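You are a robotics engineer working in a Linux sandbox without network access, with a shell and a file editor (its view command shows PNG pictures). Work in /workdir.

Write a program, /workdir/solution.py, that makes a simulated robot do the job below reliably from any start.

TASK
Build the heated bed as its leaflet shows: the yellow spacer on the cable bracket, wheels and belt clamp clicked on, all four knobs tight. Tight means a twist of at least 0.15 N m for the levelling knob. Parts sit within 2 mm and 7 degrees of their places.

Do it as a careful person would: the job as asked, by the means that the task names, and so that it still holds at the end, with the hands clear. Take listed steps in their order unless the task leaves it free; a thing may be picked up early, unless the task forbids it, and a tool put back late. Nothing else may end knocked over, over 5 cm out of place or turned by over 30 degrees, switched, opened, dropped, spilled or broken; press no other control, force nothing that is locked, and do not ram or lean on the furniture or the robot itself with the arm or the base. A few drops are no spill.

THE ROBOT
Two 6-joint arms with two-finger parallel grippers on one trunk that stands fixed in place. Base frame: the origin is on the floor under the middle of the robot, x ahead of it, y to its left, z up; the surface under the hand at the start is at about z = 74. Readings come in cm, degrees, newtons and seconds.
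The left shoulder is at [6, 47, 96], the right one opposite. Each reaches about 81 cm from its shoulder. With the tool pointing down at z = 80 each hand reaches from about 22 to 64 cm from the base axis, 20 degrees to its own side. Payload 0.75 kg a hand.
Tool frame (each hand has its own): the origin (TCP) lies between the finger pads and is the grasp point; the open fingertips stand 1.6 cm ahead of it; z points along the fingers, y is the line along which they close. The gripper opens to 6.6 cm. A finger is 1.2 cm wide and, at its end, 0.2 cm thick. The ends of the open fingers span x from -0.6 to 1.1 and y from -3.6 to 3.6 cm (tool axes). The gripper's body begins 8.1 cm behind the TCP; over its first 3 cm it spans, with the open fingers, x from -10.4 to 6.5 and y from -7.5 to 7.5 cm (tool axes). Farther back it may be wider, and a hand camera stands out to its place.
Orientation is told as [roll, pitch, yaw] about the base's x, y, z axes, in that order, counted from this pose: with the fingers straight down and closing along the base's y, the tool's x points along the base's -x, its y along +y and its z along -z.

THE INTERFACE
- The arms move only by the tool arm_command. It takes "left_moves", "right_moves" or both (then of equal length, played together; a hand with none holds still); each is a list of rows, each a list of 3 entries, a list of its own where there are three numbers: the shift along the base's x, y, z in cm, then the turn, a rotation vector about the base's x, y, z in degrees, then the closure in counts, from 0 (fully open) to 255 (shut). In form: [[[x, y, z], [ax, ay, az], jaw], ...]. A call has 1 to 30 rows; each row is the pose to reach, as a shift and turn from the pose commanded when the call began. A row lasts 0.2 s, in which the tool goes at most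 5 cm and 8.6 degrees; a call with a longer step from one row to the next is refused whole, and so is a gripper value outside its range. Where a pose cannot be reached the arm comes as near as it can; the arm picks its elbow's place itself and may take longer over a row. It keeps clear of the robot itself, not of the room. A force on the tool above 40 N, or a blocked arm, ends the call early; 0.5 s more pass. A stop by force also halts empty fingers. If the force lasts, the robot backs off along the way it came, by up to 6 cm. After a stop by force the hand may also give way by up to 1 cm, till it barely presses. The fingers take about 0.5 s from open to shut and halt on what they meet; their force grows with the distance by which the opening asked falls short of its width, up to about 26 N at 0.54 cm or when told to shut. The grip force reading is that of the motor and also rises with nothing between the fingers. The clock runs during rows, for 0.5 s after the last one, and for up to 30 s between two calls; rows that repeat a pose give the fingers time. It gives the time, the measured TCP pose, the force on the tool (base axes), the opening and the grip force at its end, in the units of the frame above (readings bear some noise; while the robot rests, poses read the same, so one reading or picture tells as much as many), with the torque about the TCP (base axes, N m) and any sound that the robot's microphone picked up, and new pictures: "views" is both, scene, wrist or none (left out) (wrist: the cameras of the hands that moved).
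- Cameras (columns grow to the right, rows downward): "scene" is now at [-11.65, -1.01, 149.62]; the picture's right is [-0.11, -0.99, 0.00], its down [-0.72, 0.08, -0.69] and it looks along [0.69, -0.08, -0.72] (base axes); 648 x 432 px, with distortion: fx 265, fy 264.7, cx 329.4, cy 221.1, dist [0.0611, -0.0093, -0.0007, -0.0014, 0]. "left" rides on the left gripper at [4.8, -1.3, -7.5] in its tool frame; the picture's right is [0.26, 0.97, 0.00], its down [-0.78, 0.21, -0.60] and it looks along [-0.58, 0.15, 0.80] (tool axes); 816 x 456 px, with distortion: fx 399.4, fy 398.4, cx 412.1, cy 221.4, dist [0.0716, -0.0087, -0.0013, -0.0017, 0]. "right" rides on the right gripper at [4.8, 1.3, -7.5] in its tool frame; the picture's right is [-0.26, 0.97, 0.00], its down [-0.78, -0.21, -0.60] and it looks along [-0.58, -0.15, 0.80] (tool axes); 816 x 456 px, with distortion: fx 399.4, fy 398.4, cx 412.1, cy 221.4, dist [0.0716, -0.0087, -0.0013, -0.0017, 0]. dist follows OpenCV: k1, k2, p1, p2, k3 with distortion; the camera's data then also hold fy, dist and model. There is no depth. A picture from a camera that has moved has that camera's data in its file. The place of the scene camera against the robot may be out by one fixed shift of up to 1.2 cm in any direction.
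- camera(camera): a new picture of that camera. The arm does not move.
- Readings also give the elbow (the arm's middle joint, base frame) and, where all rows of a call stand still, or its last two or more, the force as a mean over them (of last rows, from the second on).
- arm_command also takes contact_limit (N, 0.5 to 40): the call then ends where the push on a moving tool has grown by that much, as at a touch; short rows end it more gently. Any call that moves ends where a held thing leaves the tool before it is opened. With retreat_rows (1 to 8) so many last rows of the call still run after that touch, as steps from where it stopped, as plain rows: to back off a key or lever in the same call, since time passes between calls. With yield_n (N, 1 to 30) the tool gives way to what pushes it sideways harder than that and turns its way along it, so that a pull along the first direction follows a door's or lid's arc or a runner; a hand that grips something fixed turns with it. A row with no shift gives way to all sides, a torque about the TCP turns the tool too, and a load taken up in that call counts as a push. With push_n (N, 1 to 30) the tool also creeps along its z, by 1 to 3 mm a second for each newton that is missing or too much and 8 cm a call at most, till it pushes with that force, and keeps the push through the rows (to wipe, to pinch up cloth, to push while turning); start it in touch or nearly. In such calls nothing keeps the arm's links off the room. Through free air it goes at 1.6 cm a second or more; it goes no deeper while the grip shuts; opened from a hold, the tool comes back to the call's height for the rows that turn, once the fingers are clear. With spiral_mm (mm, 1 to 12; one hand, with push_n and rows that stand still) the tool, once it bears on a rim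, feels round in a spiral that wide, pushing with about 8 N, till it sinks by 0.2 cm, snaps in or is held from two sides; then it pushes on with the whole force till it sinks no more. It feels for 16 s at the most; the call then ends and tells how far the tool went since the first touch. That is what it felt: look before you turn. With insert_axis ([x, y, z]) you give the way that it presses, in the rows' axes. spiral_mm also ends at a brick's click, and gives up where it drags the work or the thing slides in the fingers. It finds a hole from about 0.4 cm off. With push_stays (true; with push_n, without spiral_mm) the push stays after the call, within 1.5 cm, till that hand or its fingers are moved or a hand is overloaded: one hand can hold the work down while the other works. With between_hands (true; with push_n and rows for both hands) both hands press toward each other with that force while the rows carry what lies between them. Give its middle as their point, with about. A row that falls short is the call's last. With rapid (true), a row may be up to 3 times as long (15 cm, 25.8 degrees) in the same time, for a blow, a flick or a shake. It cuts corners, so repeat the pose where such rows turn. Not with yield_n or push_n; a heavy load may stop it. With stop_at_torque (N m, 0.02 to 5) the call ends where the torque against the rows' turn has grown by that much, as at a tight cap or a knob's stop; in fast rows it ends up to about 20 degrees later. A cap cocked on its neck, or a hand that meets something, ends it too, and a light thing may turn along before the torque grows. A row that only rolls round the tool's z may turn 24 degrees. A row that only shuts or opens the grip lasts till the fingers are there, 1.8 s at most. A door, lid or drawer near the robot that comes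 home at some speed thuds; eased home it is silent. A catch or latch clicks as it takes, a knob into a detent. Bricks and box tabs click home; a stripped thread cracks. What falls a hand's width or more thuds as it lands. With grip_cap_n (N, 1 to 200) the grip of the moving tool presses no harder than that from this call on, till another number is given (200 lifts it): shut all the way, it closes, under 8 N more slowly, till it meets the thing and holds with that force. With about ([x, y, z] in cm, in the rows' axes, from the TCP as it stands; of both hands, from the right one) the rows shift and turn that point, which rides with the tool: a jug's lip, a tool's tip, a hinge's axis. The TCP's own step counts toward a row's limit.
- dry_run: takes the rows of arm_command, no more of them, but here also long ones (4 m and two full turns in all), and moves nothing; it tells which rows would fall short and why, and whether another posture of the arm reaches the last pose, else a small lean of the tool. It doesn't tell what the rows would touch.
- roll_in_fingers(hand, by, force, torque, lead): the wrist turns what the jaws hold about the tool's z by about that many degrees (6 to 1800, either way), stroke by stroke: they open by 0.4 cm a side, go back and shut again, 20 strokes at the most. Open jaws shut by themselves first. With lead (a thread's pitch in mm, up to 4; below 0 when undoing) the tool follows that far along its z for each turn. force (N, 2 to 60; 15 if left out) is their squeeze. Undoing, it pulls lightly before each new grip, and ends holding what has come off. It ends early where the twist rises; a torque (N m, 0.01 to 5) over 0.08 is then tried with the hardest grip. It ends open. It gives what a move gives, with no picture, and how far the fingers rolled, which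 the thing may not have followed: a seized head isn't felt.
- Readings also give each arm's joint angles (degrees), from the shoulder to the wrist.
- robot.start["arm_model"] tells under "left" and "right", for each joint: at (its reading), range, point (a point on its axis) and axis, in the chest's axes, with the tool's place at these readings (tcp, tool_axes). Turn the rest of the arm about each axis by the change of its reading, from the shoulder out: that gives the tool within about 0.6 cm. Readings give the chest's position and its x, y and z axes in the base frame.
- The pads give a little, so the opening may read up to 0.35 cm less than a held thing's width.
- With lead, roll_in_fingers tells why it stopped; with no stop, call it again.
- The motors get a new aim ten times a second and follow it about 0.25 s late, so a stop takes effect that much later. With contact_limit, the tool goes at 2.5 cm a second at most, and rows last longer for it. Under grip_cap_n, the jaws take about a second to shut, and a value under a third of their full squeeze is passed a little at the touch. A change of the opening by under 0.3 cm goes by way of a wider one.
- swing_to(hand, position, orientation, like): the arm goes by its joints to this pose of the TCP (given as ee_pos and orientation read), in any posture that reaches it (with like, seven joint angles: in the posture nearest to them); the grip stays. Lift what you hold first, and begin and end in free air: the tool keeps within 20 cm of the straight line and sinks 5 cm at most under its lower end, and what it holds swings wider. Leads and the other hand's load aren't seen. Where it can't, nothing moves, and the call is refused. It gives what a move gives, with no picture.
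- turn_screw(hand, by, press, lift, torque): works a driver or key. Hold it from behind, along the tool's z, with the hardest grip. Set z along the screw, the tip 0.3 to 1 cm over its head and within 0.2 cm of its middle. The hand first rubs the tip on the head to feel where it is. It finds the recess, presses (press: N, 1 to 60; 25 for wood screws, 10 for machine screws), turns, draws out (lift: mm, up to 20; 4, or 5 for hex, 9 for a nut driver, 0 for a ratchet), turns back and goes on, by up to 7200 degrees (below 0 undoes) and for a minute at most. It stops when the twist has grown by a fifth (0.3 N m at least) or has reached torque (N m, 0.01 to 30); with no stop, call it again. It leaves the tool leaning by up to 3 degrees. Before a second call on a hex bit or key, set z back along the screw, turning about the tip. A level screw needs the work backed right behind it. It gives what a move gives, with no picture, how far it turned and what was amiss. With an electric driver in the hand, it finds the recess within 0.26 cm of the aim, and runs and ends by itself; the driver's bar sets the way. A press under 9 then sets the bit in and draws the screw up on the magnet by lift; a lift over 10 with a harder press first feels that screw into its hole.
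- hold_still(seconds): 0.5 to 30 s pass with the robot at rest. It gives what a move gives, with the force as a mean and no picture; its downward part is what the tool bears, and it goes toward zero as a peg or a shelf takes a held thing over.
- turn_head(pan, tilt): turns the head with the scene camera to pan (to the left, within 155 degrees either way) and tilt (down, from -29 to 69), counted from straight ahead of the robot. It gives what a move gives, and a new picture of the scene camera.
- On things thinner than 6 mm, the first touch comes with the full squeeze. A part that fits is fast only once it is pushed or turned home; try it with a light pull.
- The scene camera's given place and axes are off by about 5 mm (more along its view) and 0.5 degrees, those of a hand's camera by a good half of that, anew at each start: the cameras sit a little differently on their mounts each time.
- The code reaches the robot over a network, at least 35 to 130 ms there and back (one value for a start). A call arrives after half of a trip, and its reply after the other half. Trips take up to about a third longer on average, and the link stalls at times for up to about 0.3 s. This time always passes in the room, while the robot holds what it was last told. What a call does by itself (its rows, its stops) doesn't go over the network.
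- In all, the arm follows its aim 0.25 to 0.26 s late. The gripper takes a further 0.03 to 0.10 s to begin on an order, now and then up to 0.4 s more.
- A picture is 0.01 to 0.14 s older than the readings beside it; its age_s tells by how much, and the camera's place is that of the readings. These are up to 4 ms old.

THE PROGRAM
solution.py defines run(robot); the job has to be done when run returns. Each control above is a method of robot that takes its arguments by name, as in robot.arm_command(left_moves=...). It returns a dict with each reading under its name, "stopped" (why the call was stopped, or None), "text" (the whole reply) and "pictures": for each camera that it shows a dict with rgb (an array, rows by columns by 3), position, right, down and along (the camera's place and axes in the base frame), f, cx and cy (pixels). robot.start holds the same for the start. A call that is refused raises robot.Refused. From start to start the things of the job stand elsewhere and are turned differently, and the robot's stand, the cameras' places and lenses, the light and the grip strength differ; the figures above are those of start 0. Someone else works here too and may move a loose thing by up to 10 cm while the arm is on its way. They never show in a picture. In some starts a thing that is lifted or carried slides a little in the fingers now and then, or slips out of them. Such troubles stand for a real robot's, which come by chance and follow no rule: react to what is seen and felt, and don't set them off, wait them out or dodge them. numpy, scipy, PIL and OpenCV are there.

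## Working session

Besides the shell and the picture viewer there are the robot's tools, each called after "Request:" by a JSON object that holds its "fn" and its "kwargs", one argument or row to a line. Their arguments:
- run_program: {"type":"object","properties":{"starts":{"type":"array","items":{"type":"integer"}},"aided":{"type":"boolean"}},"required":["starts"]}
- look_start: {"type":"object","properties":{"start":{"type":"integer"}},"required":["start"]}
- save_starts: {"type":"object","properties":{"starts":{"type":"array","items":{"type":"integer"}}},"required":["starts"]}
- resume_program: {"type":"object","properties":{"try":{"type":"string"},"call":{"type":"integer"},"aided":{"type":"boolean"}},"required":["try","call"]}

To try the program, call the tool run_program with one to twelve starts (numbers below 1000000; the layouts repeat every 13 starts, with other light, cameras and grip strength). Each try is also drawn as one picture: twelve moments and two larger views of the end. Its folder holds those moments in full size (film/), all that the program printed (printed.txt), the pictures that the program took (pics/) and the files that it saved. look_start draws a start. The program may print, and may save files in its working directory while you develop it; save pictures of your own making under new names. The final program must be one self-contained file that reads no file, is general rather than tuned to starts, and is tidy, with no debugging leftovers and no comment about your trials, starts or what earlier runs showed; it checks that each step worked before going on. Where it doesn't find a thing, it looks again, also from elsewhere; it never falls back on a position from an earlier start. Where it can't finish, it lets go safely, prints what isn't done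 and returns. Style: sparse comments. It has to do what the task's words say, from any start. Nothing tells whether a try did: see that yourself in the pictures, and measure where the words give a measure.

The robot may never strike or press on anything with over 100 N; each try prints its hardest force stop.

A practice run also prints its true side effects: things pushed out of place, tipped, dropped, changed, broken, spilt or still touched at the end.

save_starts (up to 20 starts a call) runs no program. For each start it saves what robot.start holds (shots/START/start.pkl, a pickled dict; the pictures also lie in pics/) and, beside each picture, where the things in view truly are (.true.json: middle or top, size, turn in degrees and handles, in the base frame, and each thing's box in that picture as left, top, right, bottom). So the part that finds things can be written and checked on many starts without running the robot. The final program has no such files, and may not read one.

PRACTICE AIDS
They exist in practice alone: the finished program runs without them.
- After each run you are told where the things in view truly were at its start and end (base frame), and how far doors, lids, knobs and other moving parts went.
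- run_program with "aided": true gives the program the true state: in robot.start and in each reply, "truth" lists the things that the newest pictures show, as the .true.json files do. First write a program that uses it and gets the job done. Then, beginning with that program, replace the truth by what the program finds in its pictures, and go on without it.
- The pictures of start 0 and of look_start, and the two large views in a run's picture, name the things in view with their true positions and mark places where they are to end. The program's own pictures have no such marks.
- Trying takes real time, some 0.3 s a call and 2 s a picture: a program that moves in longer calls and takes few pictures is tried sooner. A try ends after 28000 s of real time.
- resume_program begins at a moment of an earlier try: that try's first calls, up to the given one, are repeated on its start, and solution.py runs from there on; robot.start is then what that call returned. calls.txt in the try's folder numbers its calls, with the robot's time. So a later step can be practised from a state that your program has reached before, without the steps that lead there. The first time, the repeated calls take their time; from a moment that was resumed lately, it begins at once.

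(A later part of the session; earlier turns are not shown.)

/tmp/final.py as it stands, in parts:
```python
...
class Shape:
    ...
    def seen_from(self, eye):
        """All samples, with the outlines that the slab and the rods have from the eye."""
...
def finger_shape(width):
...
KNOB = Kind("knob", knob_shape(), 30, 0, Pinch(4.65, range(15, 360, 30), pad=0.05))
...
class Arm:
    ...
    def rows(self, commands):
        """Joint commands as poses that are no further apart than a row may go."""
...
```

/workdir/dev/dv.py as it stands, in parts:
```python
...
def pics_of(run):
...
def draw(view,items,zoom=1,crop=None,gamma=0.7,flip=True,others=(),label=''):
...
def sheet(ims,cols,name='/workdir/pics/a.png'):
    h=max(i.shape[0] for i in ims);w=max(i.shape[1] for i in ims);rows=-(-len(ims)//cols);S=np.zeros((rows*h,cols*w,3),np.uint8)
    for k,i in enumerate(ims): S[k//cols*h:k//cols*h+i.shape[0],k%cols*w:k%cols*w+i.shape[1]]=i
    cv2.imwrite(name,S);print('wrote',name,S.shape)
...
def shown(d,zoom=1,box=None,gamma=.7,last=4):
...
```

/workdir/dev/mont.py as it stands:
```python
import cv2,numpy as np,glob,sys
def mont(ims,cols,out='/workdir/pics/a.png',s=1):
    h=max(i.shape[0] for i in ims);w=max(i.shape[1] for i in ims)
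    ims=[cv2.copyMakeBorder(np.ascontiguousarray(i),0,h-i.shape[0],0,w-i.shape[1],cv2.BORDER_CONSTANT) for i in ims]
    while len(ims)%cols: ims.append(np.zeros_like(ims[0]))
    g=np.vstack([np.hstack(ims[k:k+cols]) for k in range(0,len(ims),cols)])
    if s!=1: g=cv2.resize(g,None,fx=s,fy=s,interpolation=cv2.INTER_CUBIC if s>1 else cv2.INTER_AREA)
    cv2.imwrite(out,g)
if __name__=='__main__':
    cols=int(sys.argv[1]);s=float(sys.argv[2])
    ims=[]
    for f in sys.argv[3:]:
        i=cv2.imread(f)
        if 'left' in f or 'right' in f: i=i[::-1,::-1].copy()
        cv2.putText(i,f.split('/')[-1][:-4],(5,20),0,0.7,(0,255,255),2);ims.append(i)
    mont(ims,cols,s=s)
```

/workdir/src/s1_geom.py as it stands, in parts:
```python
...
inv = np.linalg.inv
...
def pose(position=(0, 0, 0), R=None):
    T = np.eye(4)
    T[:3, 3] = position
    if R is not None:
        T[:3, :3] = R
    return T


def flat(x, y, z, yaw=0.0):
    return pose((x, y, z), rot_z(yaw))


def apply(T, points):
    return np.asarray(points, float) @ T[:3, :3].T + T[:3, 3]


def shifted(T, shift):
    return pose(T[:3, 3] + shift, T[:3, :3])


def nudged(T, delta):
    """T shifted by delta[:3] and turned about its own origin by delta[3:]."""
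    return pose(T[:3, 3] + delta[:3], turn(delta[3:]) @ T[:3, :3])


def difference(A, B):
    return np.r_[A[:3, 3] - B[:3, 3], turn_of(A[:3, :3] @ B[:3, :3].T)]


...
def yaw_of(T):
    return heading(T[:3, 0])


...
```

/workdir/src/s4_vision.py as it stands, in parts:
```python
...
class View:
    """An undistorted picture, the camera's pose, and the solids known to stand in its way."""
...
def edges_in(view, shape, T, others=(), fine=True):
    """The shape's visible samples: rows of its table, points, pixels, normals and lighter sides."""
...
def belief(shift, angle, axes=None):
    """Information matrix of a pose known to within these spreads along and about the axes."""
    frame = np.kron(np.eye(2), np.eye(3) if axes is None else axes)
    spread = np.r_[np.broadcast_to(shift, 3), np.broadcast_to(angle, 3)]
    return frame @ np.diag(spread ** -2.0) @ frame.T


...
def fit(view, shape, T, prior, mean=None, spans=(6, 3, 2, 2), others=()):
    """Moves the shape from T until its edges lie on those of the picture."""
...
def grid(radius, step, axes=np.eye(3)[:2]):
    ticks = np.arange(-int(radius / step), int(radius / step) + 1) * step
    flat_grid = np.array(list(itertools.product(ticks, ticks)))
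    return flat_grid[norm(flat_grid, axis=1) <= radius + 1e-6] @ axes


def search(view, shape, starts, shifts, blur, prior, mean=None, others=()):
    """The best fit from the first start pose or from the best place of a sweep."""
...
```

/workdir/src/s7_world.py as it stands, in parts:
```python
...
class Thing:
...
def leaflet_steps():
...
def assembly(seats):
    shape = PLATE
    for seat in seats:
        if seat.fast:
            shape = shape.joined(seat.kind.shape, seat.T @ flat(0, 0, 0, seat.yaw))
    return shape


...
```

Request:
{"fn": "run_program", "kwargs": {
  "starts": [74,75,76,77,78,79,80,81,82,83,84,85]
}}

```text
start 74: the program ran to its end; ended at 1649 s after 1213 calls; force stops 0; side effects: none; picture: runs/032_start74/film.png
truly, at the start (base frame, cm): heated bed plate middle [39.0, -4.0, 75.8], turned -90.0 degrees; cable bracket middle [57.9, 15.4, 74.7], turned 124.0 degrees; short bed spacer middle [22.3, -37.9, 74.7], turned 143.0 degrees; tall bed spacer middle [60.4, -20.1, 74.9], turned 19.0 degrees; tall bed spacer middle [36.4, -29.5, 74.9], turned 8.0 degrees; tall bed spacer middle [55.3, -27.2, 74.9], turned 63.0 degrees; bed carriage middle [39.4, 24.1, 76.4], turned 83.0 degrees; rail wheel middle [58.9, -32.1, 74.5], turned -84.0 degrees; rail wheel middle [35.5, -20.5, 74.5], turned -138.0 degrees; rail wheel middle [55.7, -2.8, 74.5], turned 38.0 degrees; rail wheel middle [54.9, -8.3, 74.5], turned 57.0 degrees; belt clamp middle [52.7, -21.1, 74.7], turned -73.0 degrees; levelling knob middle [22.7, -14.8, 74.7], turned -172.0 degrees; levelling knob middle [44.5, -31.2, 74.7], turned -172.0 degrees; levelling knob middle [27.9, -31.4, 74.7], turned -50.0 degrees; levelling knob middle [43.3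, -21.5, 74.7], turned 165.0 degrees
truly, at the end (base frame, cm): heated bed plate middle [36.5, -1.3, 75.8], turned -95.0 degrees; cable bracket middle [47.4, 4.7, 75.0], turned -95.0 degrees; bed carriage middle [36.4, -1.3, 77.1], turned 85.0 degrees; rail wheel middle [40.1, -4.7, 77.7], turned -44.0 degrees; rail wheel middle [40.7, 1.5, 77.7], turned -128.0 degrees; rail wheel middle [32.1, -4.0, 77.7], turned 50.0 degrees; rail wheel middle [32.7, 2.2, 77.7], turned 66.0 degrees; belt clamp middle [36.4, -1.3, 77.2], turned -95.0 degrees; levelling knob middle [27.2, -9.0, 77.2], turned -91.0 degrees; levelling knob middle [28.8, 7.9, 77.2], turned -127.0 degrees; levelling knob middle [44.2, -10.5, 77.2], turned -127.0 degrees; levelling knob middle [45.7, 6.4, 77.2], turned 35.0 degrees; white lead middle [32.4, 55.5, 74.3]; green lead middle [32.4, 44.0, 74.3]; white plug middle [43.3, 53.1, 74.5], turned -90.0 degrees; green plug middle [43.3, 46.4, 74.5], turned -90.0 degrees
Trouble: the knob is not where it was seen
The bed is built.

start 75: the program ran to its end; ended at 1868 s after 943 calls; force stops 0; side effects: none; picture: runs/032_start75/film.png
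truly, at the start (base frame, cm): heated bed plate middle [40.4, -4.1, 75.8], turned 86.0 degrees; cable bracket middle [62.3, 4.3, 74.7], turned -165.0 degrees; short bed spacer middle [57.2, -18.2, 74.7], turned -94.0 degrees; tall bed spacer middle [62.5, -12.1, 74.9], turned 103.0 degrees; tall bed spacer middle [29.7, -24.1, 74.9], turned 138.0 degrees; tall bed spacer middle [46.2, -38.2, 74.9], turned -36.0 degrees; bed carriage middle [52.6, 22.5, 76.0], turned 93.0 degrees; rail wheel middle [35.9, -25.6, 74.5], turned -14.0 degrees; rail wheel middle [47.2, -43.4, 74.5], turned -95.0 degrees; rail wheel middle [29.7, -39.2, 74.5], turned 159.0 degrees; rail wheel middle [50.5, -33.6, 74.5], turned -40.0 degrees; belt clamp middle [70.4, -35.7, 74.7], turned 129.0 degrees; levelling knob middle [45.1, -27.2, 74.7], turned -114.0 degrees; levelling knob middle [35.8, -35.2, 74.7], turned -71.0 degrees; levelling knob middle [63.5, -20.6, 74.7], turned 149.0 degrees; levelling knob middle [55.4, -40.9, 74.7], turned -97.0 degrees
truly, at the end (base frame, cm): heated bed plate middle [37.4, -1.6, 75.8], turned 83.0 degrees; cable bracket middle [26.2, -7.2, 75.0], turned 83.0 degrees; bed carriage middle [37.3, -1.6, 77.1], turned 83.0 degrees; rail wheel middle [33.0, -4.2, 77.7], turned 10.0 degrees; rail wheel middle [33.7, 2.0, 77.7], turned -42.0 degrees; rail wheel middle [40.9, -5.2, 77.7], turned -163.0 degrees; rail wheel middle [41.7, 1.0, 77.7], turned -2.0 degrees; belt clamp middle [37.3, -1.6, 77.2], turned 83.0 degrees; levelling knob middle [46.9, 5.8, 77.2], turned 116.0 degrees; levelling knob middle [30.0, 7.9, 77.2], turned -151.0 degrees; levelling knob middle [27.9, -8.9, 77.2], turned -173.0 degrees; levelling knob middle [44.7, -11.1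, 77.2], turned -116.0 degrees; white lead middle [37.4, 50.5, 74.3]; green lead middle [37.4, 39.0, 74.3]; white plug middle [48.3, 52.9, 74.5], turned -90.0 degrees; white plug middle [48.3, 48.1, 74.5], turned -90.0 degrees
Trouble: the bracket cannot be reached with this grip
Trouble: the plate is not where it was seen
Trouble: the plate is not where it was seen
Trouble: the plate is not where it was seen
Trouble: the plate is not where it was seen
Trouble: the plate is not where it was seen
Trouble: the plate is not where it was seen
Trouble: the plate is not where it was seen
Trouble: the plate is not where it was seen
Not done: knob 2

start 76: the program ran to its end; ended at 1692 s after 873 calls; force stops 0; side effects: none; picture: runs/032_start76/film.png
truly, at the start (base frame, cm): heated bed plate middle [44.0, -4.0, 75.8], turned -90.0 degrees; cable bracket middle [57.5, 16.9, 74.7], turned 57.0 degrees; short bed spacer middle [59.7, -33.7, 74.7], turned -74.0 degrees; tall bed spacer middle [52.9, -29.6, 74.9], turned -2.0 degrees; tall bed spacer middle [59.6, -5.6, 74.9], turned -145.0 degrees; tall bed spacer middle [27.3, -4.7, 74.9], turned 79.0 degrees; bed carriage middle [42.7, 25.3, 76.8], turned -14.0 degrees; rail wheel middle [46.4, -36.0, 74.5], turned -87.0 degrees; rail wheel middle [32.3, -36.2, 74.5], turned -165.0 degrees; rail wheel middle [62.0, -17.2, 74.5], turned 63.0 degrees; rail wheel middle [42.5, -22.2, 74.5], turned -20.0 degrees; belt clamp middle [63.3, -29.0, 74.7], turned 69.0 degrees; levelling knob middle [30.9, -27.2, 74.7], turned 96.0 degrees; levelling knob middle [25.0, -13.1, 74.7], turned 61.0 degrees; levelling knob middle [55.2, -21.7, 74.7], turned 15.0 degrees; levelling knob middle [39.0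, -31.3, 74.7], turned -90.0 degrees
truly, at the end (base frame, cm): heated bed plate middle [38.1, -1.1, 75.8], turned -91.0 degrees; cable bracket middle [48.6, 5.7, 75.0], turned -91.0 degrees; bed carriage middle [38.1, -1.1, 77.1], turned -91.0 degrees; rail wheel middle [42.0, -4.3, 77.7], turned -61.0 degrees; rail wheel middle [34.0, -4.2, 77.7], turned -136.0 degrees; rail wheel middle [34.1, 2.0, 77.7], turned 92.0 degrees; rail wheel middle [42.1, 1.9, 77.7], turned -7.0 degrees; belt clamp middle [38.1, -1.1, 77.2], turned 90.0 degrees; levelling knob middle [29.7, 7.5, 77.2], turned -1.0 degrees; levelling knob middle [46.7, 7.3, 77.2], turned -74.0 degrees; levelling knob middle [46.5, -9.7, 77.2], turned -4.0 degrees; levelling knob middle [29.5, -9.5, 77.2], turned -54.0 degrees; white lead middle [37.4, 55.5, 74.3]; green lead middle [37.4, 44.0, 74.3]; new hotend middle [15.8, -73.2, 76.4], turned -180.0 degrees; white plug middle [48.3, 53.1, 74.5], turned -90.0 degrees
The bed is built.

start 77: the program ran to its end; ended at 1768 s after 934 calls; force stops 0; side effects: none; picture: runs/032_start77/film.png
truly, at the start (base frame, cm): heated bed plate middle [44.0, 1.0, 75.8], turned -90.0 degrees; cable bracket middle [64.2, 5.3, 74.7], turned -167.0 degrees; short bed spacer middle [65.9, -28.7, 74.7], turned 9.0 degrees; tall bed spacer middle [57.5, -28.2, 74.9], turned 79.0 degrees; tall bed spacer middle [29.8, -29.0, 74.9], turned -164.0 degrees; tall bed spacer middle [36.8, -28.4, 74.9], turned -8.0 degrees; bed carriage middle [39.5, 28.9, 76.6], turned 85.0 degrees; rail wheel middle [64.2, 15.4, 74.5], turned -78.0 degrees; rail wheel middle [63.2, -12.3, 74.5], turned 47.0 degrees; rail wheel middle [65.8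, -19.7, 74.5], turned 165.0 degrees; rail wheel middle [49.0, -16.9, 74.5], turned -58.0 degrees; belt clamp middle [53.0, -31.0, 74.7], turned -161.0 degrees; levelling knob middle [26.9, -11.7, 74.7], turned -164.0 degrees; levelling knob middle [27.2, 0.7, 74.7], turned -150.0 degrees; levelling knob middle [44.3, -24.9, 74.7], turned 63.0 degrees; levelling knob middle [42.9, -32.8, 74.7], turned -162.0 degrees
truly, at the end (base frame, cm): heated bed plate middle [38.8, 3.5, 75.8], turned -107.0 degrees; cable bracket middle [50.7, 7.1, 75.0], turned -107.0 degrees; bed carriage middle [38.7, 3.5, 77.1], turned 73.0 degrees; rail wheel middle [43.5, 5.3, 77.7], turned -94.0 degrees; rail wheel middle [35.8, 7.7, 77.7], turned 75.0 degrees; rail wheel middle [34.0, 1.7, 77.7], turned -166.0 degrees; rail wheel middle [41.6, -0.6, 77.7], turned -61.0 degrees; belt clamp middle [38.7, 3.5, 77.2], turned 72.0 degrees; levelling knob middle [44.4, -7.1, 77.2], turned 130.0 degrees; levelling knob middle [49.4, 9.1, 77.2], turned 61.0 degrees; levelling knob middle [33.1, 14.1, 77.2], turned -59.0 degrees; levelling knob middle [28.1, -2.2, 77.2], turned 147.0 degrees; green lead middle [37.4, 49.0, 74.3]; white lead middle [37.4, 60.5, 74.3]; new hotend middle [15.8, -68.2, 76.4], turned -180.0 degrees; hotend rest middle [13.0, -67.5, 75.2], turned 180.0 degrees
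The bed is built.

start 78: the program ran to its end; ended at 1611 s after 856 calls; force stops 0; side effects: none; picture: runs/032_start78/film.png
truly, at the start (base frame, cm): heated bed plate middle [36.0, 4.5, 75.8], turned -91.0 degrees; cable bracket middle [53.1, 14.9, 74.7], turned -87.0 degrees; short bed spacer middle [57.4, 9.3, 74.7], turned -109.0 degrees; tall bed spacer middle [60.5, -21.2, 74.9], turned -31.0 degrees; tall bed spacer middle [52.4, 4.3, 74.9], turned 23.0 degrees; tall bed spacer middle [47.6, -18.6, 74.9], turned -135.0 degrees; bed carriage middle [44.9, 32.7, 76.2], turned -95.0 degrees; rail wheel middle [43.4, -12.3, 74.5], turned -124.0 degrees; rail wheel middle [34.3, -12.8, 74.5], turned 86.0 degrees; rail wheel middle [49.9, -24.6, 74.5], turned -108.0 degrees; rail wheel middle [43.2, -26.3, 74.5], turned -156.0 degrees; belt clamp middle [54.5, -28.5, 74.7], turned -38.0 degrees; levelling knob middle [26.0, -23.7, 74.7], turned -173.0 degrees; levelling knob middle [24.5, -33.2, 74.7], turned 155.0 degrees; levelling knob middle [60.3, -7.2, 74.7], turned 77.0 degrees; levelling knob middle [37.8, -37.1, 74.7], turned -100.0 degrees
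truly, at the end (base frame, cm): heated bed plate middle [35.5, 3.8, 75.8], turned -95.0 degrees; cable bracket middle [46.5, 9.8, 75.0], turned -95.0 degrees; bed carriage middle [35.4, 3.8, 77.1], turned -96.0 degrees; rail wheel middle [31.7, 7.3, 77.7], turned -115.0 degrees; rail wheel middle [39.1, 0.3, 77.7], turned 95.0 degrees; rail wheel middle [39.7, 6.5, 77.7], turned 127.0 degrees; rail wheel middle [31.1, 1.1, 77.7], turned -130.0 degrees; belt clamp middle [35.4, 3.8, 77.2], turned -95.0 degrees; levelling knob middle [43.1, -5.5, 77.2], turned 129.0 degrees; levelling knob middle [44.7, 11.5, 77.2], turned -66.0 degrees; levelling knob middle [27.8, 13.1, 77.2], turned 75.0 degrees; levelling knob middle [26.2, -3.9, 77.2], turned -83.0 degrees; green lead middle [32.4, 49.0, 74.3]; white lead middle [32.4, 60.5, 74.3]; green plug middle [43.3, 51.4, 74.5], turned -90.0 degrees; green plug middle [43.3, 46.6, 74.5], turned -90.0 degrees
The bed is built.

start 79: the program ran to its end; ended at 1651 s after 908 calls; force stops 0; side effects: none; picture: runs/032_start79/film.png
truly, at the start (base frame, cm): heated bed plate middle [39.9, -0.9, 75.8], turned -92.0 degrees; cable bracket middle [59.4, 18.6, 74.7], turned -22.0 degrees; short bed spacer middle [62.6, -17.3, 74.7], turned -178.0 degrees; tall bed spacer middle [60.8, -12.6, 74.9], turned 35.0 degrees; tall bed spacer middle [49.2, -20.9, 74.9], turned -75.0 degrees; tall bed spacer middle [49.9, -28.2, 74.9], turned 167.0 degrees; bed carriage middle [41.4, 27.9, 76.4], turned 77.0 degrees; rail wheel middle [23.7, -4.6, 74.5], turned -8.0 degrees; rail wheel middle [41.2, -29.0, 74.5], turned 65.0 degrees; rail wheel middle [63.5, -23.9, 74.5], turned -21.0 degrees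; rail wheel middle [45.6, -34.4, 74.5], turned 99.0 degrees; belt clamp middle [37.6, -22.2, 74.7], turned -159.0 degrees; levelling knob middle [23.8, -19.3, 74.7], turned -105.0 degrees; levelling knob middle [25.8, -28.9, 74.7], turned -66.0 degrees; levelling knob middle [34.4, -34.0, 74.7], turned -98.0 degrees; levelling knob middle [57.0, -25.6, 74.7], turned -58.0 degrees
truly, at the end (base frame, cm): heated bed plate middle [39.1, -0.8, 75.8], turned -97.0 degrees; cable bracket middle [50.3, 4.9, 75.0], turned -97.0 degrees; bed carriage middle [39.1, -0.8, 77.1], turned -97.0 degrees; rail wheel middle [43.4, 1.8, 77.7], turned -74.0 degrees; rail wheel middle [42.7, -4.4, 77.7], turned 75.0 degrees; rail wheel middle [34.7, -3.4, 77.7], turned 18.0 degrees; rail wheel middle [35.5, 2.7, 77.7], turned 92.0 degrees; belt clamp middle [39.1, -0.8, 77.2], turned 83.0 degrees; levelling knob middle [48.6, 6.6, 77.2], turned 20.0 degrees; levelling knob middle [46.5, -10.3, 77.2], turned -116.0 degrees; levelling knob middle [31.7, 8.6, 77.2], turned -73.0 degrees; levelling knob middle [29.7, -8.2, 77.2], turned -56.0 degrees; green lead middle [32.4, 49.0, 74.3]; white lead middle [32.4, 60.5, 74.3]; green plug middle [43.3, 51.4, 74.5], turned -90.0 degrees; green plug middle [43.3, 46.6, 74.5], turned -90.0 degrees
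The bed is built.

start 80: the program ran to its end; ended at 1794 s after 910 calls; force stops 0; side effects: none; picture: runs/032_start80/film.png
truly, at the start (base frame, cm): heated bed plate middle [42.4, 3.1, 75.8], turned -97.0 degrees; cable bracket middle [60.1, 13.2, 74.7], turned -170.0 degrees; short bed spacer middle [35.5, -25.7, 74.7], turned 27.0 degrees; tall bed spacer middle [61.5, -21.0, 74.9], turned 123.0 degrees; tall bed spacer middle [48.7, -15.7, 74.9], turned -102.0 degrees; tall bed spacer middle [62.2, -15.5, 74.9], turned 62.0 degrees; bed carriage middle [45.9, 28.8, 75.0], turned -178.0 degrees; rail wheel middle [57.0, -19.4, 74.5], turned 29.0 degrees; rail wheel middle [25.2, -22.7, 74.5], turned 127.0 degrees; rail wheel middle [60.1, -9.7, 74.5], turned 78.0 degrees; rail wheel middle [49.6, -32.3, 74.5], turned -29.0 degrees; belt clamp middle [59.6, 4.5, 74.7], turned -49.0 degrees; levelling knob middle [36.6, -32.6, 74.7], turned 60.0 degrees; levelling knob middle [41.0, -17.1, 74.7], turned 95.0 degrees; levelling knob middle [49.0, -22.9, 74.7], turned 60.0 degrees; levelling knob middle [71.0, -23.2, 74.7], turned 169.0 degrees
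truly, at the end (base frame, cm): heated bed plate middle [36.8, -0.3, 75.8], turned -102.0 degrees; cable bracket middle [48.4, 4.5, 75.0], turned -102.0 degrees; bed carriage middle [36.8, -0.3, 77.1], turned 78.0 degrees; rail wheel middle [41.3, 2.0, 77.7], turned 48.0 degrees; rail wheel middle [32.2, -2.5, 77.7], turned 143.0 degrees; rail wheel middle [33.5, 3.6, 77.7], turned 139.0 degrees; rail wheel middle [40.0, -4.1, 77.7], turned 6.0 degrees; belt clamp middle [36.8, -0.3, 77.2], turned -102.0 degrees; levelling knob middle [26.8, -6.9, 77.2], turned 54.0 degrees; levelling knob middle [46.9, 6.3, 77.2], turned -61.0 degrees; levelling knob middle [43.4, -10.3, 77.2], turned 9.0 degrees; levelling knob middle [30.2, 9.7, 77.2], turned 139.0 degrees; green lead middle [37.4, 49.0, 74.3]; white lead middle [37.4, 60.5, 74.3]; new hotend middle [15.8, -68.2, 76.4], turned -180.0 degrees; hotend rest middle [13.0, -67.5, 75.2], turned -180.0 degrees
Trouble: the left arm stopped: stopped in row 7 (left hand): the held thing left the tool; the commanded pose is now the measured one
The bed is built.

start 81: the program ran to its end; ended at 1859 s after 936 calls; force stops 0; side effects: none; picture: runs/032_start81/film.png
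truly, at the start (base frame, cm): heated bed plate middle [45.4, 5.2, 75.8], turned -83.0 degrees; cable bracket middle [54.0, 30.9, 74.7], turned 91.0 degrees; short bed spacer middle [55.6, -35.4, 74.7], turned 107.0 degrees; tall bed spacer middle [56.9, -23.8, 74.9], turned -48.0 degrees; tall bed spacer middle [39.8, -33.4, 74.9], turned -142.0 degrees; tall bed spacer middle [62.0, 0.7, 74.9], turned 118.0 degrees; bed carriage middle [40.8, 34.3, 76.5], turned 120.0 degrees; rail wheel middle [67.4, -21.2, 74.5], turned -56.0 degrees; rail wheel middle [50.9, -31.3, 74.5], turned -98.0 degrees; rail wheel middle [62.9, -18.9, 74.5], turned 169.0 degrees; rail wheel middle [27.3, -14.6, 74.5], turned 165.0 degrees; belt clamp middle [52.0, -25.5, 74.7], turned 51.0 degrees; levelling knob middle [49.3, -17.1, 74.7], turned 146.0 degrees; levelling knob middle [27.4, -31.4, 74.7], turned 168.0 degrees; levelling knob middle [45.2, -25.9, 74.7], turned 102.0 degrees; levelling knob middle [36.2, -26.5, 74.7], turned -103.0 degrees
truly, at the end (base frame, cm): heated bed plate middle [36.7, -0.9, 75.8], turned -89.0 degrees; cable bracket middle [47.1, 6.1, 75.0], turned -90.0 degrees; bed carriage middle [36.7, -0.9, 77.1], turned 91.0 degrees; rail wheel middle [32.7, 2.2, 77.7], turned -11.0 degrees; rail wheel middle [40.8, -3.9, 77.7], turned -67.0 degrees; rail wheel middle [32.8, -4.0, 77.7], turned -174.0 degrees; rail wheel middle [40.7, 2.3, 77.7], turned 152.0 degrees; belt clamp middle [36.7, -0.9, 77.2], turned 90.0 degrees; levelling knob middle [45.2, 7.7, 77.2], turned 17.0 degrees; levelling knob middle [28.2, 7.5, 77.2], turned 83.0 degrees; levelling knob middle [28.3, -9.5, 77.2], turned 59.0 degrees; levelling knob middle [45.3, -9.3, 77.2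], turned -130.0 degrees; green lead middle [37.4, 49.0, 74.3]; white lead middle [37.4, 60.5, 74.3]; new hotend middle [15.8, -68.2, 76.4], turned -180.0 degrees; green plug middle [48.3, 51.4, 74.5], turned -90.0 degrees
The bed is built.

start 82: the program ran to its end; ended at 2016 s after 993 calls; force stops 0; side effects: none; picture: runs/032_start82/film.png
truly, at the start (base frame, cm): heated bed plate middle [40.0, 5.0, 75.8], turned -87.0 degrees; cable bracket middle [57.8, 25.9, 74.7], turned -100.0 degrees; short bed spacer middle [59.3, -18.8, 74.7], turned -122.0 degrees; tall bed spacer middle [57.1, -0.1, 74.9], turned -177.0 degrees; tall bed spacer middle [60.6, -24.1, 74.9], turned 1.0 degrees; tall bed spacer middle [31.3, -30.8, 74.9], turned 91.0 degrees; bed carriage middle [51.8, 29.9, 75.9], turned 96.0 degrees; rail wheel middle [51.5, -26.4, 74.5], turned -92.0 degrees; rail wheel middle [30.4, -26.1, 74.5], turned 99.0 degrees; rail wheel middle [30.2, -17.8, 74.5], turned 9.0 degrees; rail wheel middle [32.2, -11.8, 74.5], turned -177.0 degrees; belt clamp middle [36.4, -31.0, 74.7], turned 96.0 degrees; levelling knob middle [59.9, -12.7, 74.7], turned 52.0 degrees; levelling knob middle [41.7, -21.9, 74.7], turned 46.0 degrees; levelling knob middle [46.4, -13.5, 74.7], turned -65.0 degrees; levelling knob middle [44.3, -30.2, 74.7], turned 67.0 degrees
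truly, at the end (base frame, cm): heated bed plate middle [39.2, 1.9, 75.8], turned -98.0 degrees; cable bracket middle [50.5, 7.5, 75.0], turned -98.0 degrees; bed carriage middle [39.2, 2.0, 77.1], turned 82.0 degrees; rail wheel middle [43.6, 4.5, 77.7], turned -71.0 degrees; rail wheel middle [42.8, -1.6, 77.7], turned 106.0 degrees; rail wheel middle [34.9, -0.6, 77.7], turned 17.0 degrees; rail wheel middle [35.7, 5.6, 77.7], turned 159.0 degrees; belt clamp middle [39.2, 2.0, 77.2], turned -98.0 degrees; levelling knob middle [31.9, 11.4, 77.2], turned -76.0 degrees; levelling knob middle [29.7, -5.4, 77.2], turned -9.0 degrees; levelling knob middle [46.5, -7.6, 77.2], turned -103.0 degrees; levelling knob middle [48.8, 9.2, 77.2], turned -138.0 degrees; green lead middle [37.4, 49.0, 74.3]; white lead middle [37.4, 60.5, 74.3]; new hotend middle [15.8, -68.2, 76.4], turned -180.0 degrees; hotend rest middle [13.0, -67.5, 75.2], turned 180.0 degrees
Trouble: the knob is not where it was seen
Trouble: knob 3 does not sit in its place
The bed is built.

start 83: the program ran to its end; ended at 1710 s after 859 calls; force stops 0; side effects: none; picture: runs/032_start83/film.png
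truly, at the start (base frame, cm): heated bed plate middle [38.3, 0.8, 75.8], turned -171.0 degrees; cable bracket middle [62.1, 22.4, 74.7], turned 107.0 degrees; short bed spacer middle [61.7, -14.6, 74.7], turned -88.0 degrees; tall bed spacer middle [62.2, -11.0, 74.9], turned -180.0 degrees; tall bed spacer middle [33.6, -16.7, 74.9], turned 140.0 degrees; tall bed spacer middle [52.4, -31.6, 74.9], turned -112.0 degrees; bed carriage middle [43.8, 29.8, 76.7], turned 115.0 degrees; rail wheel middle [61.9, 6.3, 74.5], turned 65.0 degrees; rail wheel middle [42.3, -33.7, 74.5], turned 127.0 degrees; rail wheel middle [45.4, -17.3, 74.5], turned 143.0 degrees; rail wheel middle [46.6, -23.9, 74.5], turned 13.0 degrees; belt clamp middle [37.0, -38.7, 74.7], turned 48.0 degrees; levelling knob middle [56.9, -4.9, 74.7], turned -121.0 degrees; levelling knob middle [29.5, -33.0, 74.7], turned -118.0 degrees; levelling knob middle [55.9, -20.0, 74.7], turned -70.0 degrees; levelling knob middle [35.0, -21.9, 74.7], turned 179.0 degrees
truly, at the end (base frame, cm): heated bed plate middle [36.8, -2.4, 75.8], turned -179.0 degrees; cable bracket middle [44.1, -12.6, 75.0], turned -178.0 degrees; tall bed spacer middle [28.1, 5.9, 75.2], turned -65.0 degrees; bed carriage middle [36.8, -2.4, 77.1], turned -179.0 degrees; rail wheel middle [33.8, -6.5, 77.7], turned 22.0 degrees; rail wheel middle [33.6, 1.5, 77.7], turned 127.0 degrees; rail wheel middle [39.8, 1.6, 77.7], turned 159.0 degrees; rail wheel middle [40.0, -6.4, 77.7], turned 29.0 degrees; belt clamp middle [36.8, -2.4, 77.2], turned -179.0 degrees; levelling knob middle [28.5, -11.1, 77.2], turned -157.0 degrees; levelling knob middle [28.1, 5.9, 77.2], turned -165.0 degrees; levelling knob middle [45.1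, 6.3, 77.2], turned -127.0 degrees; levelling knob middle [45.5, -10.7, 77.2], turned 101.0 degrees; white lead middle [37.4, 55.5, 74.3]; green lead middle [37.4, 44.0, 74.3]; white plug middle [48.3, 53.1, 74.5], turned -90.0 degrees
The bed is built.

start 84: the program ran to its end; ended at 1730 s after 912 calls; force stops 0; side effects: none; picture: runs/032_start84/film.png
truly, at the start (base frame, cm): heated bed plate middle [44.0, 1.0, 75.8], turned -90.0 degrees; cable bracket middle [60.2, 23.2, 74.7], turned -141.0 degrees; short bed spacer middle [39.6, -28.9, 74.7], turned 141.0 degrees; tall bed spacer middle [33.3, -28.2, 74.9], turned 142.0 degrees; tall bed spacer middle [44.4, -25.9, 74.9], turned 87.0 degrees; tall bed spacer middle [28.7, -27.0, 74.9], turned 10.0 degrees; bed carriage middle [39.4, 30.4, 76.5], turned -136.0 degrees; rail wheel middle [58.1, -25.4, 74.5], turned 156.0 degrees; rail wheel middle [59.7, -20.8, 74.5], turned -33.0 degrees; rail wheel middle [27.3, -5.8, 74.5], turned 72.0 degrees; rail wheel middle [46.4, -14.5, 74.5], turned 108.0 degrees; belt clamp middle [62.4, 15.5, 74.7], turned -73.0 degrees; levelling knob middle [30.5, -19.0, 74.7], turned -102.0 degrees; levelling knob middle [39.9, -18.0, 74.7], turned 55.0 degrees; levelling knob middle [27.2, 5.5, 74.7], turned -129.0 degrees; levelling knob middle [60.9, -10.1, 74.7], turned 148.0 degrees
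truly, at the end (base frame, cm): heated bed plate middle [38.9, 2.8, 75.8], turned -104.0 degrees; cable bracket middle [50.6, 7.0, 75.0], turned -104.0 degrees; bed carriage middle [38.9, 2.8, 77.1], turned 76.0 degrees; rail wheel middle [34.2, 0.8, 77.7], turned 126.0 degrees; rail wheel middle [35.7, 6.8, 77.7], turned 15.0 degrees; rail wheel middle [42.0, -1.1, 77.7], turned 54.0 degrees; rail wheel middle [43.5, 4.9, 77.7], turned 50.0 degrees; belt clamp middle [38.9, 2.8, 77.2], turned -104.0 degrees; levelling knob middle [28.6, -3.4, 77.2], turned -157.0 degrees; levelling knob middle [45.1, -7.5, 77.2], turned 10.0 degrees; levelling knob middle [49.2, 9.0, 77.2], turned -178.0 degrees; levelling knob middle [32.7, 13.1, 77.2], turned 8.0 degrees; green lead middle [37.4, 49.0, 74.3]; white lead middle [37.4, 60.5, 74.3]; new hotend middle [15.8, -68.2, 76.4], turned -180.0 degrees; hotend rest middle [13.0, -67.5, 75.2], turned 180.0 degrees
The bed is built.

start 85: the program ran to its end; ended at 1798 s after 948 calls; force stops 0; side effects: none; picture: runs/032_start85/film.png
truly, at the start (base frame, cm): heated bed plate middle [44.0, -9.0, 75.8], turned -90.0 degrees; cable bracket middle [62.4, 6.7, 74.7], turned -19.0 degrees; short bed spacer middle [63.2, -20.9, 74.7], turned -103.0 degrees; tall bed spacer middle [64.5, -30.3, 74.9], turned 61.0 degrees; tall bed spacer middle [49.2, -40.1, 74.9], turned 157.0 degrees; tall bed spacer middle [60.4, -3.8, 74.9], turned 147.0 degrees; bed carriage middle [55.1, 19.3, 76.5], turned 26.0 degrees; rail wheel middle [66.3, -14.3, 74.5], turned 71.0 degrees; rail wheel middle [65.1, -39.4, 74.5], turned 164.0 degrees; rail wheel middle [49.6, -24.5, 74.5], turned 103.0 degrees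; rail wheel middle [42.2, -35.9, 74.5], turned -150.0 degrees; belt clamp middle [56.1, -37.0, 74.7], turned 145.0 degrees; levelling knob middle [27.7, -25.2, 74.7], turned 98.0 degrees; levelling knob middle [38.4, -27.1, 74.7], turned -76.0 degrees; levelling knob middle [55.7, -28.3, 74.7], turned -159.0 degrees; levelling knob middle [33.0, -40.7, 74.7], turned 58.0 degrees
truly, at the end (base frame, cm): heated bed plate middle [36.7, -2.2, 75.8], turned -95.0 degrees; cable bracket middle [47.8, 3.8, 75.0], turned -96.0 degrees; bed carriage middle [36.6, -2.2, 77.1], turned -96.0 degrees; rail wheel middle [32.3, -4.9, 77.7], turned 95.0 degrees; rail wheel middle [32.9, 1.3, 77.7], turned -161.0 degrees; rail wheel middle [40.3, -5.7, 77.7], turned 113.0 degrees; rail wheel middle [40.9, 0.5, 77.7], turned -109.0 degrees; belt clamp middle [36.6, -2.2, 77.2], turned 85.0 degrees; levelling knob middle [46.0, 5.5, 77.2], turned -56.0 degrees; levelling knob middle [44.4, -11.4, 77.2], turned -98.0 degrees; levelling knob middle [27.4, -9.8, 77.2], turned -126.0 degrees; levelling knob middle [29.0, 7.1, 77.2], turned 82.0 degrees; white lead middle [37.4, 50.5, 74.3]; green lead middle [37.4, 39.0, 74.3]; white plug middle [48.3, 52.9, 74.5], turned -90.0 degrees; white plug middle [48.3, 48.1, 74.5], turned -90.0 degrees
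Trouble: the fingers missed the bracket
The bed is built.
```

```bash
cd /workdir; ls runs/032_start75 runs/032_start75/pics | head -30; tail -70 runs/032_start75/calls.txt | cut -c1-150
```

```text
runs/032_start75:
calls.txt
film
film.png
pics
printed.txt
solution.py

runs/032_start75/pics:
000_left.json
000_left.png
000_right.json
000_right.png
000_scene.json
000_scene.png
004_scene.json
004_scene.png
007_left.json
007_left.png
009_left.json
009_left.png
012_left.json
012_left.png
014_left.json
014_left.png
017_left.json
017_left.png
021_left.json
021_left.png
024_left.json
874 1683.2 s arm_command
875 1683.3 s camera
876 1688.8 s arm_command
877 1693.2 s arm_command
878 1695.1 s arm_command
879 1695.2 s camera
880 1697.0 s arm_command
881 1697.8 s arm_command
882 1703.2 s arm_command
883 1704.3 s turn_head
884 1710.1 s arm_command
885 1710.1 s camera
886 1715.5 s arm_command
887 1719.9 s arm_command
888 1721.9 s arm_command
889 1721.9 s camera
890 1723.8 s arm_command
891 1724.6 s arm_command
892 1730.0 s arm_command
893 1731.1 s turn_head
894 1736.4 s arm_command
895 1736.5 s camera
896 1741.9 s arm_command
897 1746.3 s arm_command
898 1748.3 s arm_command
899 1748.4 s camera
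900 1750.3 s arm_command
901 1751.0 s arm_command
902 1756.5 s arm_command
903 1757.5 s turn_head
904 1763.5 s arm_command
905 1763.6 s camera
906 1769.0 s arm_command
907 1773.7 s arm_command
908 1775.6 s arm_command
909 1775.7 s camera
910 1777.5 s arm_command
911 1778.3 s arm_command
912 1783.7 s arm_command
913 1784.8 s turn_head
914 1790.7 s arm_command
915 1790.8 s camera
916 1796.5 s arm_command
917 1800.9 s arm_command
918 1803.0 s arm_command
919 1803.1 s camera
920 1805.0 s arm_command
921 1805.8 s arm_command
922 1811.2 s arm_command
923 1812.2 s turn_head
924 1818.3 s arm_command
925 1818.4 s camera
926 1823.9 s arm_command
927 1828.3 s arm_command
928 1830.5 s arm_command
929 1830.6 s camera
930 1832.5 s arm_command
931 1833.3 s arm_command
932 1838.8 s arm_command
933 1839.9 s turn_head
934 1846.0 s arm_command
935 1846.1 s camera
936 1851.9 s arm_command
937 1856.3 s arm_command
938 1858.3 s arm_command
939 1858.3 s camera
940 1860.2 s arm_command
941 1861.2 s arm_command
942 1866.6 s arm_command
943 1867.8 s arm_command
```

```bash
cd /workdir/dev; ls ../runs/032_start75/pics/*.png | tail -22 | xargs -n1 basename | tr '\n' ' '; python3 mont.py 2 0.9 $(ls ../runs/032_start75/pics/*.png | tail -24 | head -24 | sed -n '1,4p;23,24p')
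```

```text
926_right.png 931_left.png 935_scene.png 937_right.png 941_left.png 945_scene.png 947_right.png 951_left.png 955_scene.png 957_right.png 961_left.png 965_scene.png 967_right.png 971_left.png 975_scene.png 977_right.png 981_left.png 985_scene.png 987_right.png 991_left.png 995_scene.png 997_right.png 
```

View /workdir/pics/a.png

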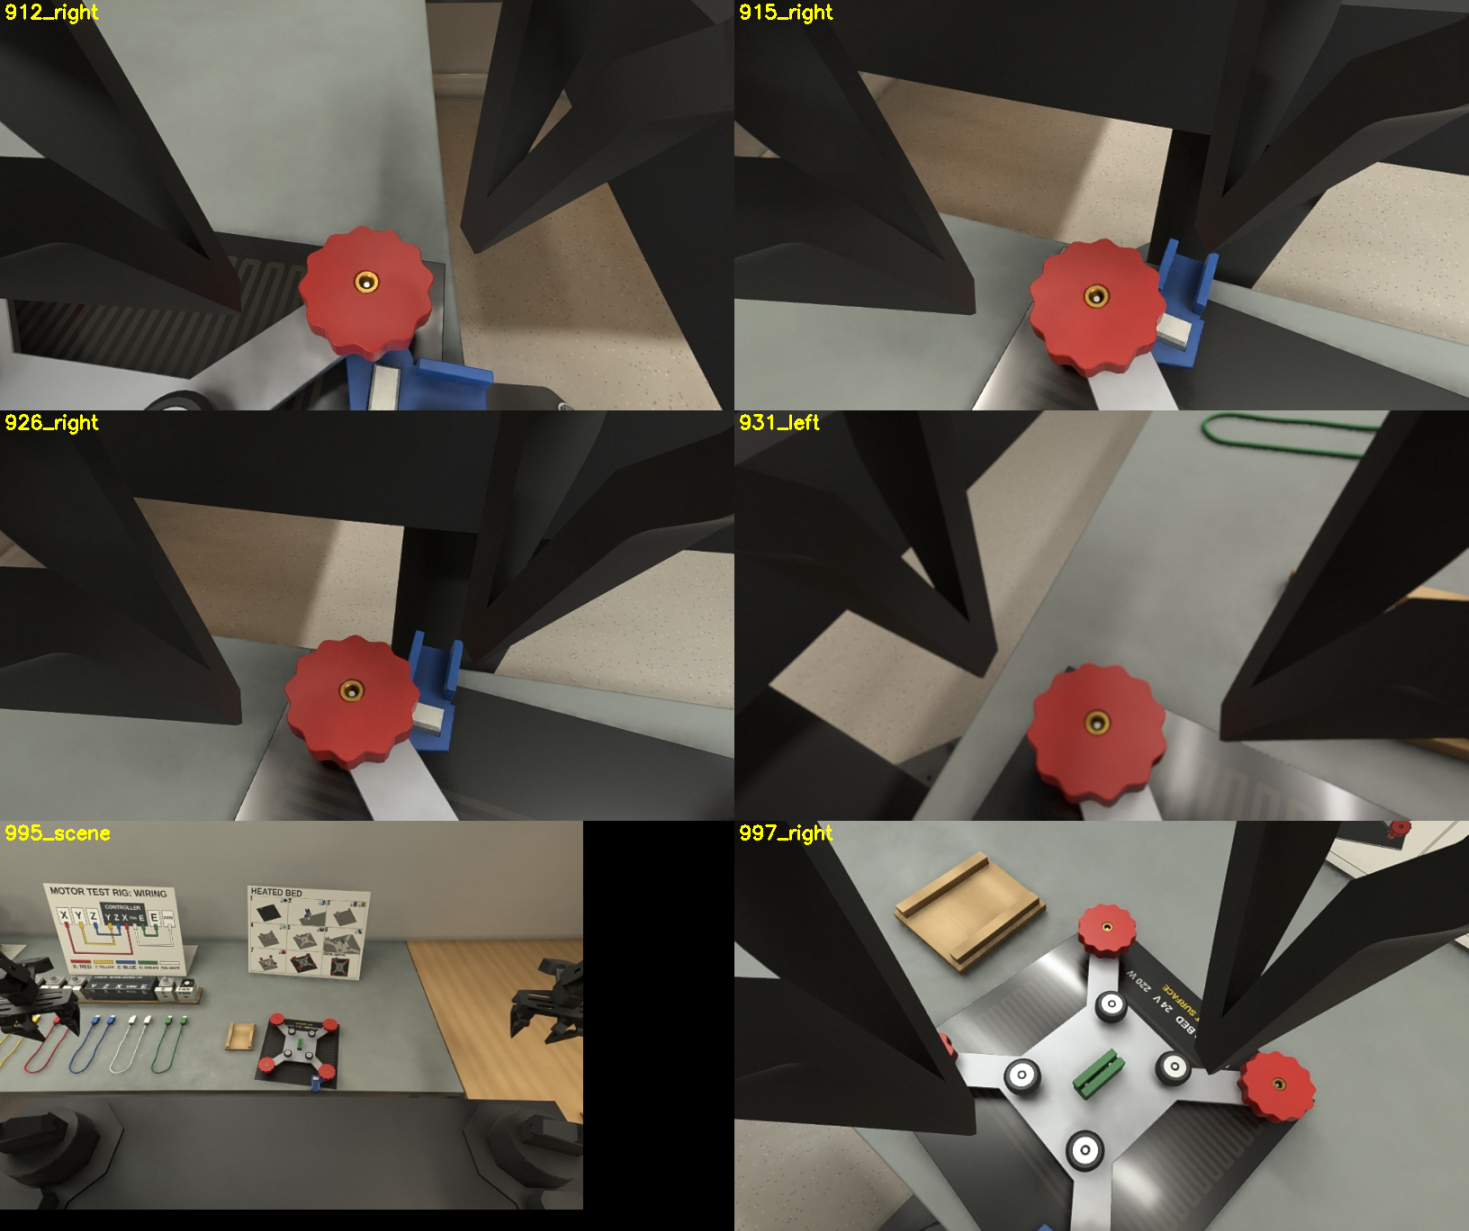

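```bash
cd /workdir/dev; cat ../runs/032_start75/pics/931_left.json; cat > v2.py <<'EOF'
from dv import *
def load(run,name):
    m=json.load(open(f'/workdir/runs/{run}/pics/{name}.json'));m['rgb']=cv2.imread(f'/workdir/runs/{run}/pics/{name}.png')[:,:,::-1].copy();return m
if __name__=='__main__':
    m=load('032_start75','931_left');print(m.keys())
EOF
python3 v2.py; grep -hE "^\[[0-9]+\]   bed" -A1 ../runs/031_start*/out.txt ../runs/028_start*/out.txt | grep -B1 "SEAT knob" | grep "  bed" | awk '{print $(NF-1),$NF}' | python3 -c "
import sys,numpy as np
v=np.loadtxt(sys.stdin);print(len(v));print(np.histogram(v[:,0],[0,.3,.35,.4,.45,.5,.55,.6,.7,.8,1])[0]);print(np.percentile(v[:,1],[0,1,10,50,90]))"; grep -hE "^\[[0-9]+\]   bed" ../runs/031_start*/out.txt ../runs/028_start*/out.txt | awk '$(NF-1)<0.4' | wc -l
```

```text
{"position": [31.05, 2.73, 89.4], "right": [-0.9682, -0.248, -0.0311], "down": [-0.2153, 0.7647, 0.6074], "along": [-0.1269, 0.5949, -0.7938], "f": 399.4, "cx": 412.1, "cy": 221.4, "fy": 398.4, "dist": [0.0716, -0.0087, -0.0013, -0.0017, 0], "model": "radial", "age_s": 0.029}dict_keys(['position', 'right', 'down', 'along', 'f', 'cx', 'cy', 'fy', 'dist', 'model', 'age_s', 'rgb'])
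983
[  0   0   0   1  12  47 123 483 275  42]
[ 42.  45.  58. 183. 523.]
3
```

```bash
cd /workdir/dev; cat > v3.py <<'EOF'
from v2 import *
m=load('032_start75','931_left');v=View(m)
seats=[s for st in leaflet_steps() for s in st]
for s in seats: s.fast=True
B=flat(37.35,-1.6,74,83.2)
full=assembly(seats)
k=Thing(KNOB,B@seats[-3].T)
best=max((search(v,KNOB.shape,[k.T@flat(0,0,0,a)],grid(2,.1),3,belief([2,2,.3],[3,3,15])) for a in (0,8,16,24)),key=lambda f:f.match)
print('knob',best.match,difference(best.T,k.T))
sh=best.T[:3,3]-k.T[:3,3]
seats[-3].yaw=yaw_of(inv(B)@best.T);full=assembly(seats)
fs=[fit(v,full,nudged(shifted(B,sh),np.r_[0,0,0,0,0,0])@seats[-3].T@flat(0,0,0,a)@inv(seats[-3].T),belief(2,4),None,(8,5,4,3,2,2)) for a in range(-6,7,2)]
f=max(fs,key=lambda f:f.match);print([round(x.match,2) for x in fs],f.count)
seats[-3].fast=False;part=assembly(seats)
tool=v.camera@inv(pose((4.8,-1.3,-7.5),np.array([[.26,.97,0],[-.78,.21,-.6],[-.58,.15,.8]]).T));v.screens=[(finger_shape(6.6),tool,0.12)]
oth=[(KNOB.shape,f.T@seats[-3].T,0.1)]
g=fit(v,part,f.T,belief([.8,.8,.1],[.25,.25,5]),None,(3,2,2),oth);print(g.match,g.count)
idx,pts,pix,nor,li=edges_in(v,part,g.T,oth);rows=part.seen_from(apply(inv(g.T),v.eye))[idx];print('fine',rows[:,7].sum(),len(rows))
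cv2.imwrite('/workdir/pics/a.png',draw(v,[(part,g.T)],2,others=oth))
EOF
python3 v3.py
```

```text
knob 0.8024335129295612 [ 0.368 -0.492 -0.224  0.546 -1.588  0.769]
[0.34, 0.54, 0.54, 0.54, 0.54, 0.54, 0.54] 235
0.3544303654573972 70
fine 33.0 67
```

View /workdir/pics/a.png

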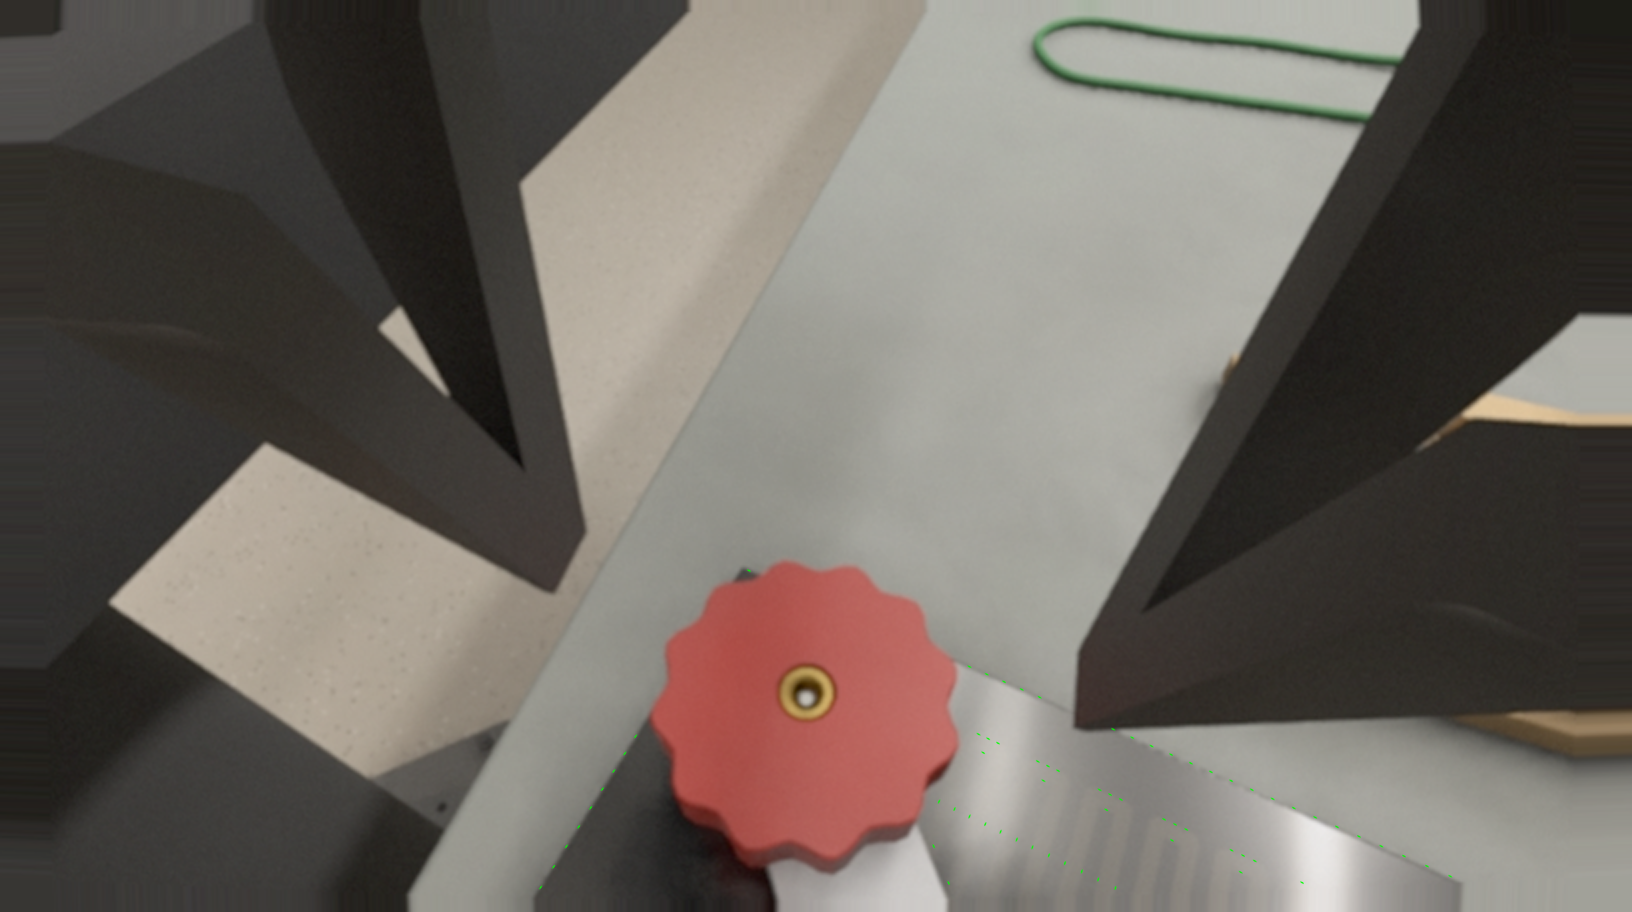

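```bash
cd /workdir/dev; cat > v4.py <<'EOF'
from dv import *
P={d['i']:d for d in pics_of('031_start72')}
ks=[k for k in P if 745<k<760];print(ks)
sheet([shown(P[k],0.9) for k in ks[-2:]],2)
EOF
python3 v4.py; cd ..; python3 - <<'EOF'
import re
for s in (74,82):
    L=[l.split() for l in open(f'runs/032_start{s}/calls.txt') if l[0].isdigit()]
    last=0;n=0;out=[]
    for l in L:
        if l[3]!='arm_command':
            if n>22: out.append((int(l[0]),float(l[1]),n))
            n=0
        else: n+=1
    print(s,out,[ (l[0],l[1]) for l in L if l[3]=='turn_head'])
EOF
```

```text
[750, 757]
wrote /workdir/pics/a.png (410, 1468, 3)
74 [(946, 1327.2, 23)] [('3', '7.1'), ('37', '90.1'), ('662', '932.0')]
82 [(694, 1393.5, 24)] [('3', '7.5'), ('37', '93.8'), ('151', '291.8'), ('560', '1128.4'), ('953', '1933.9')]
```

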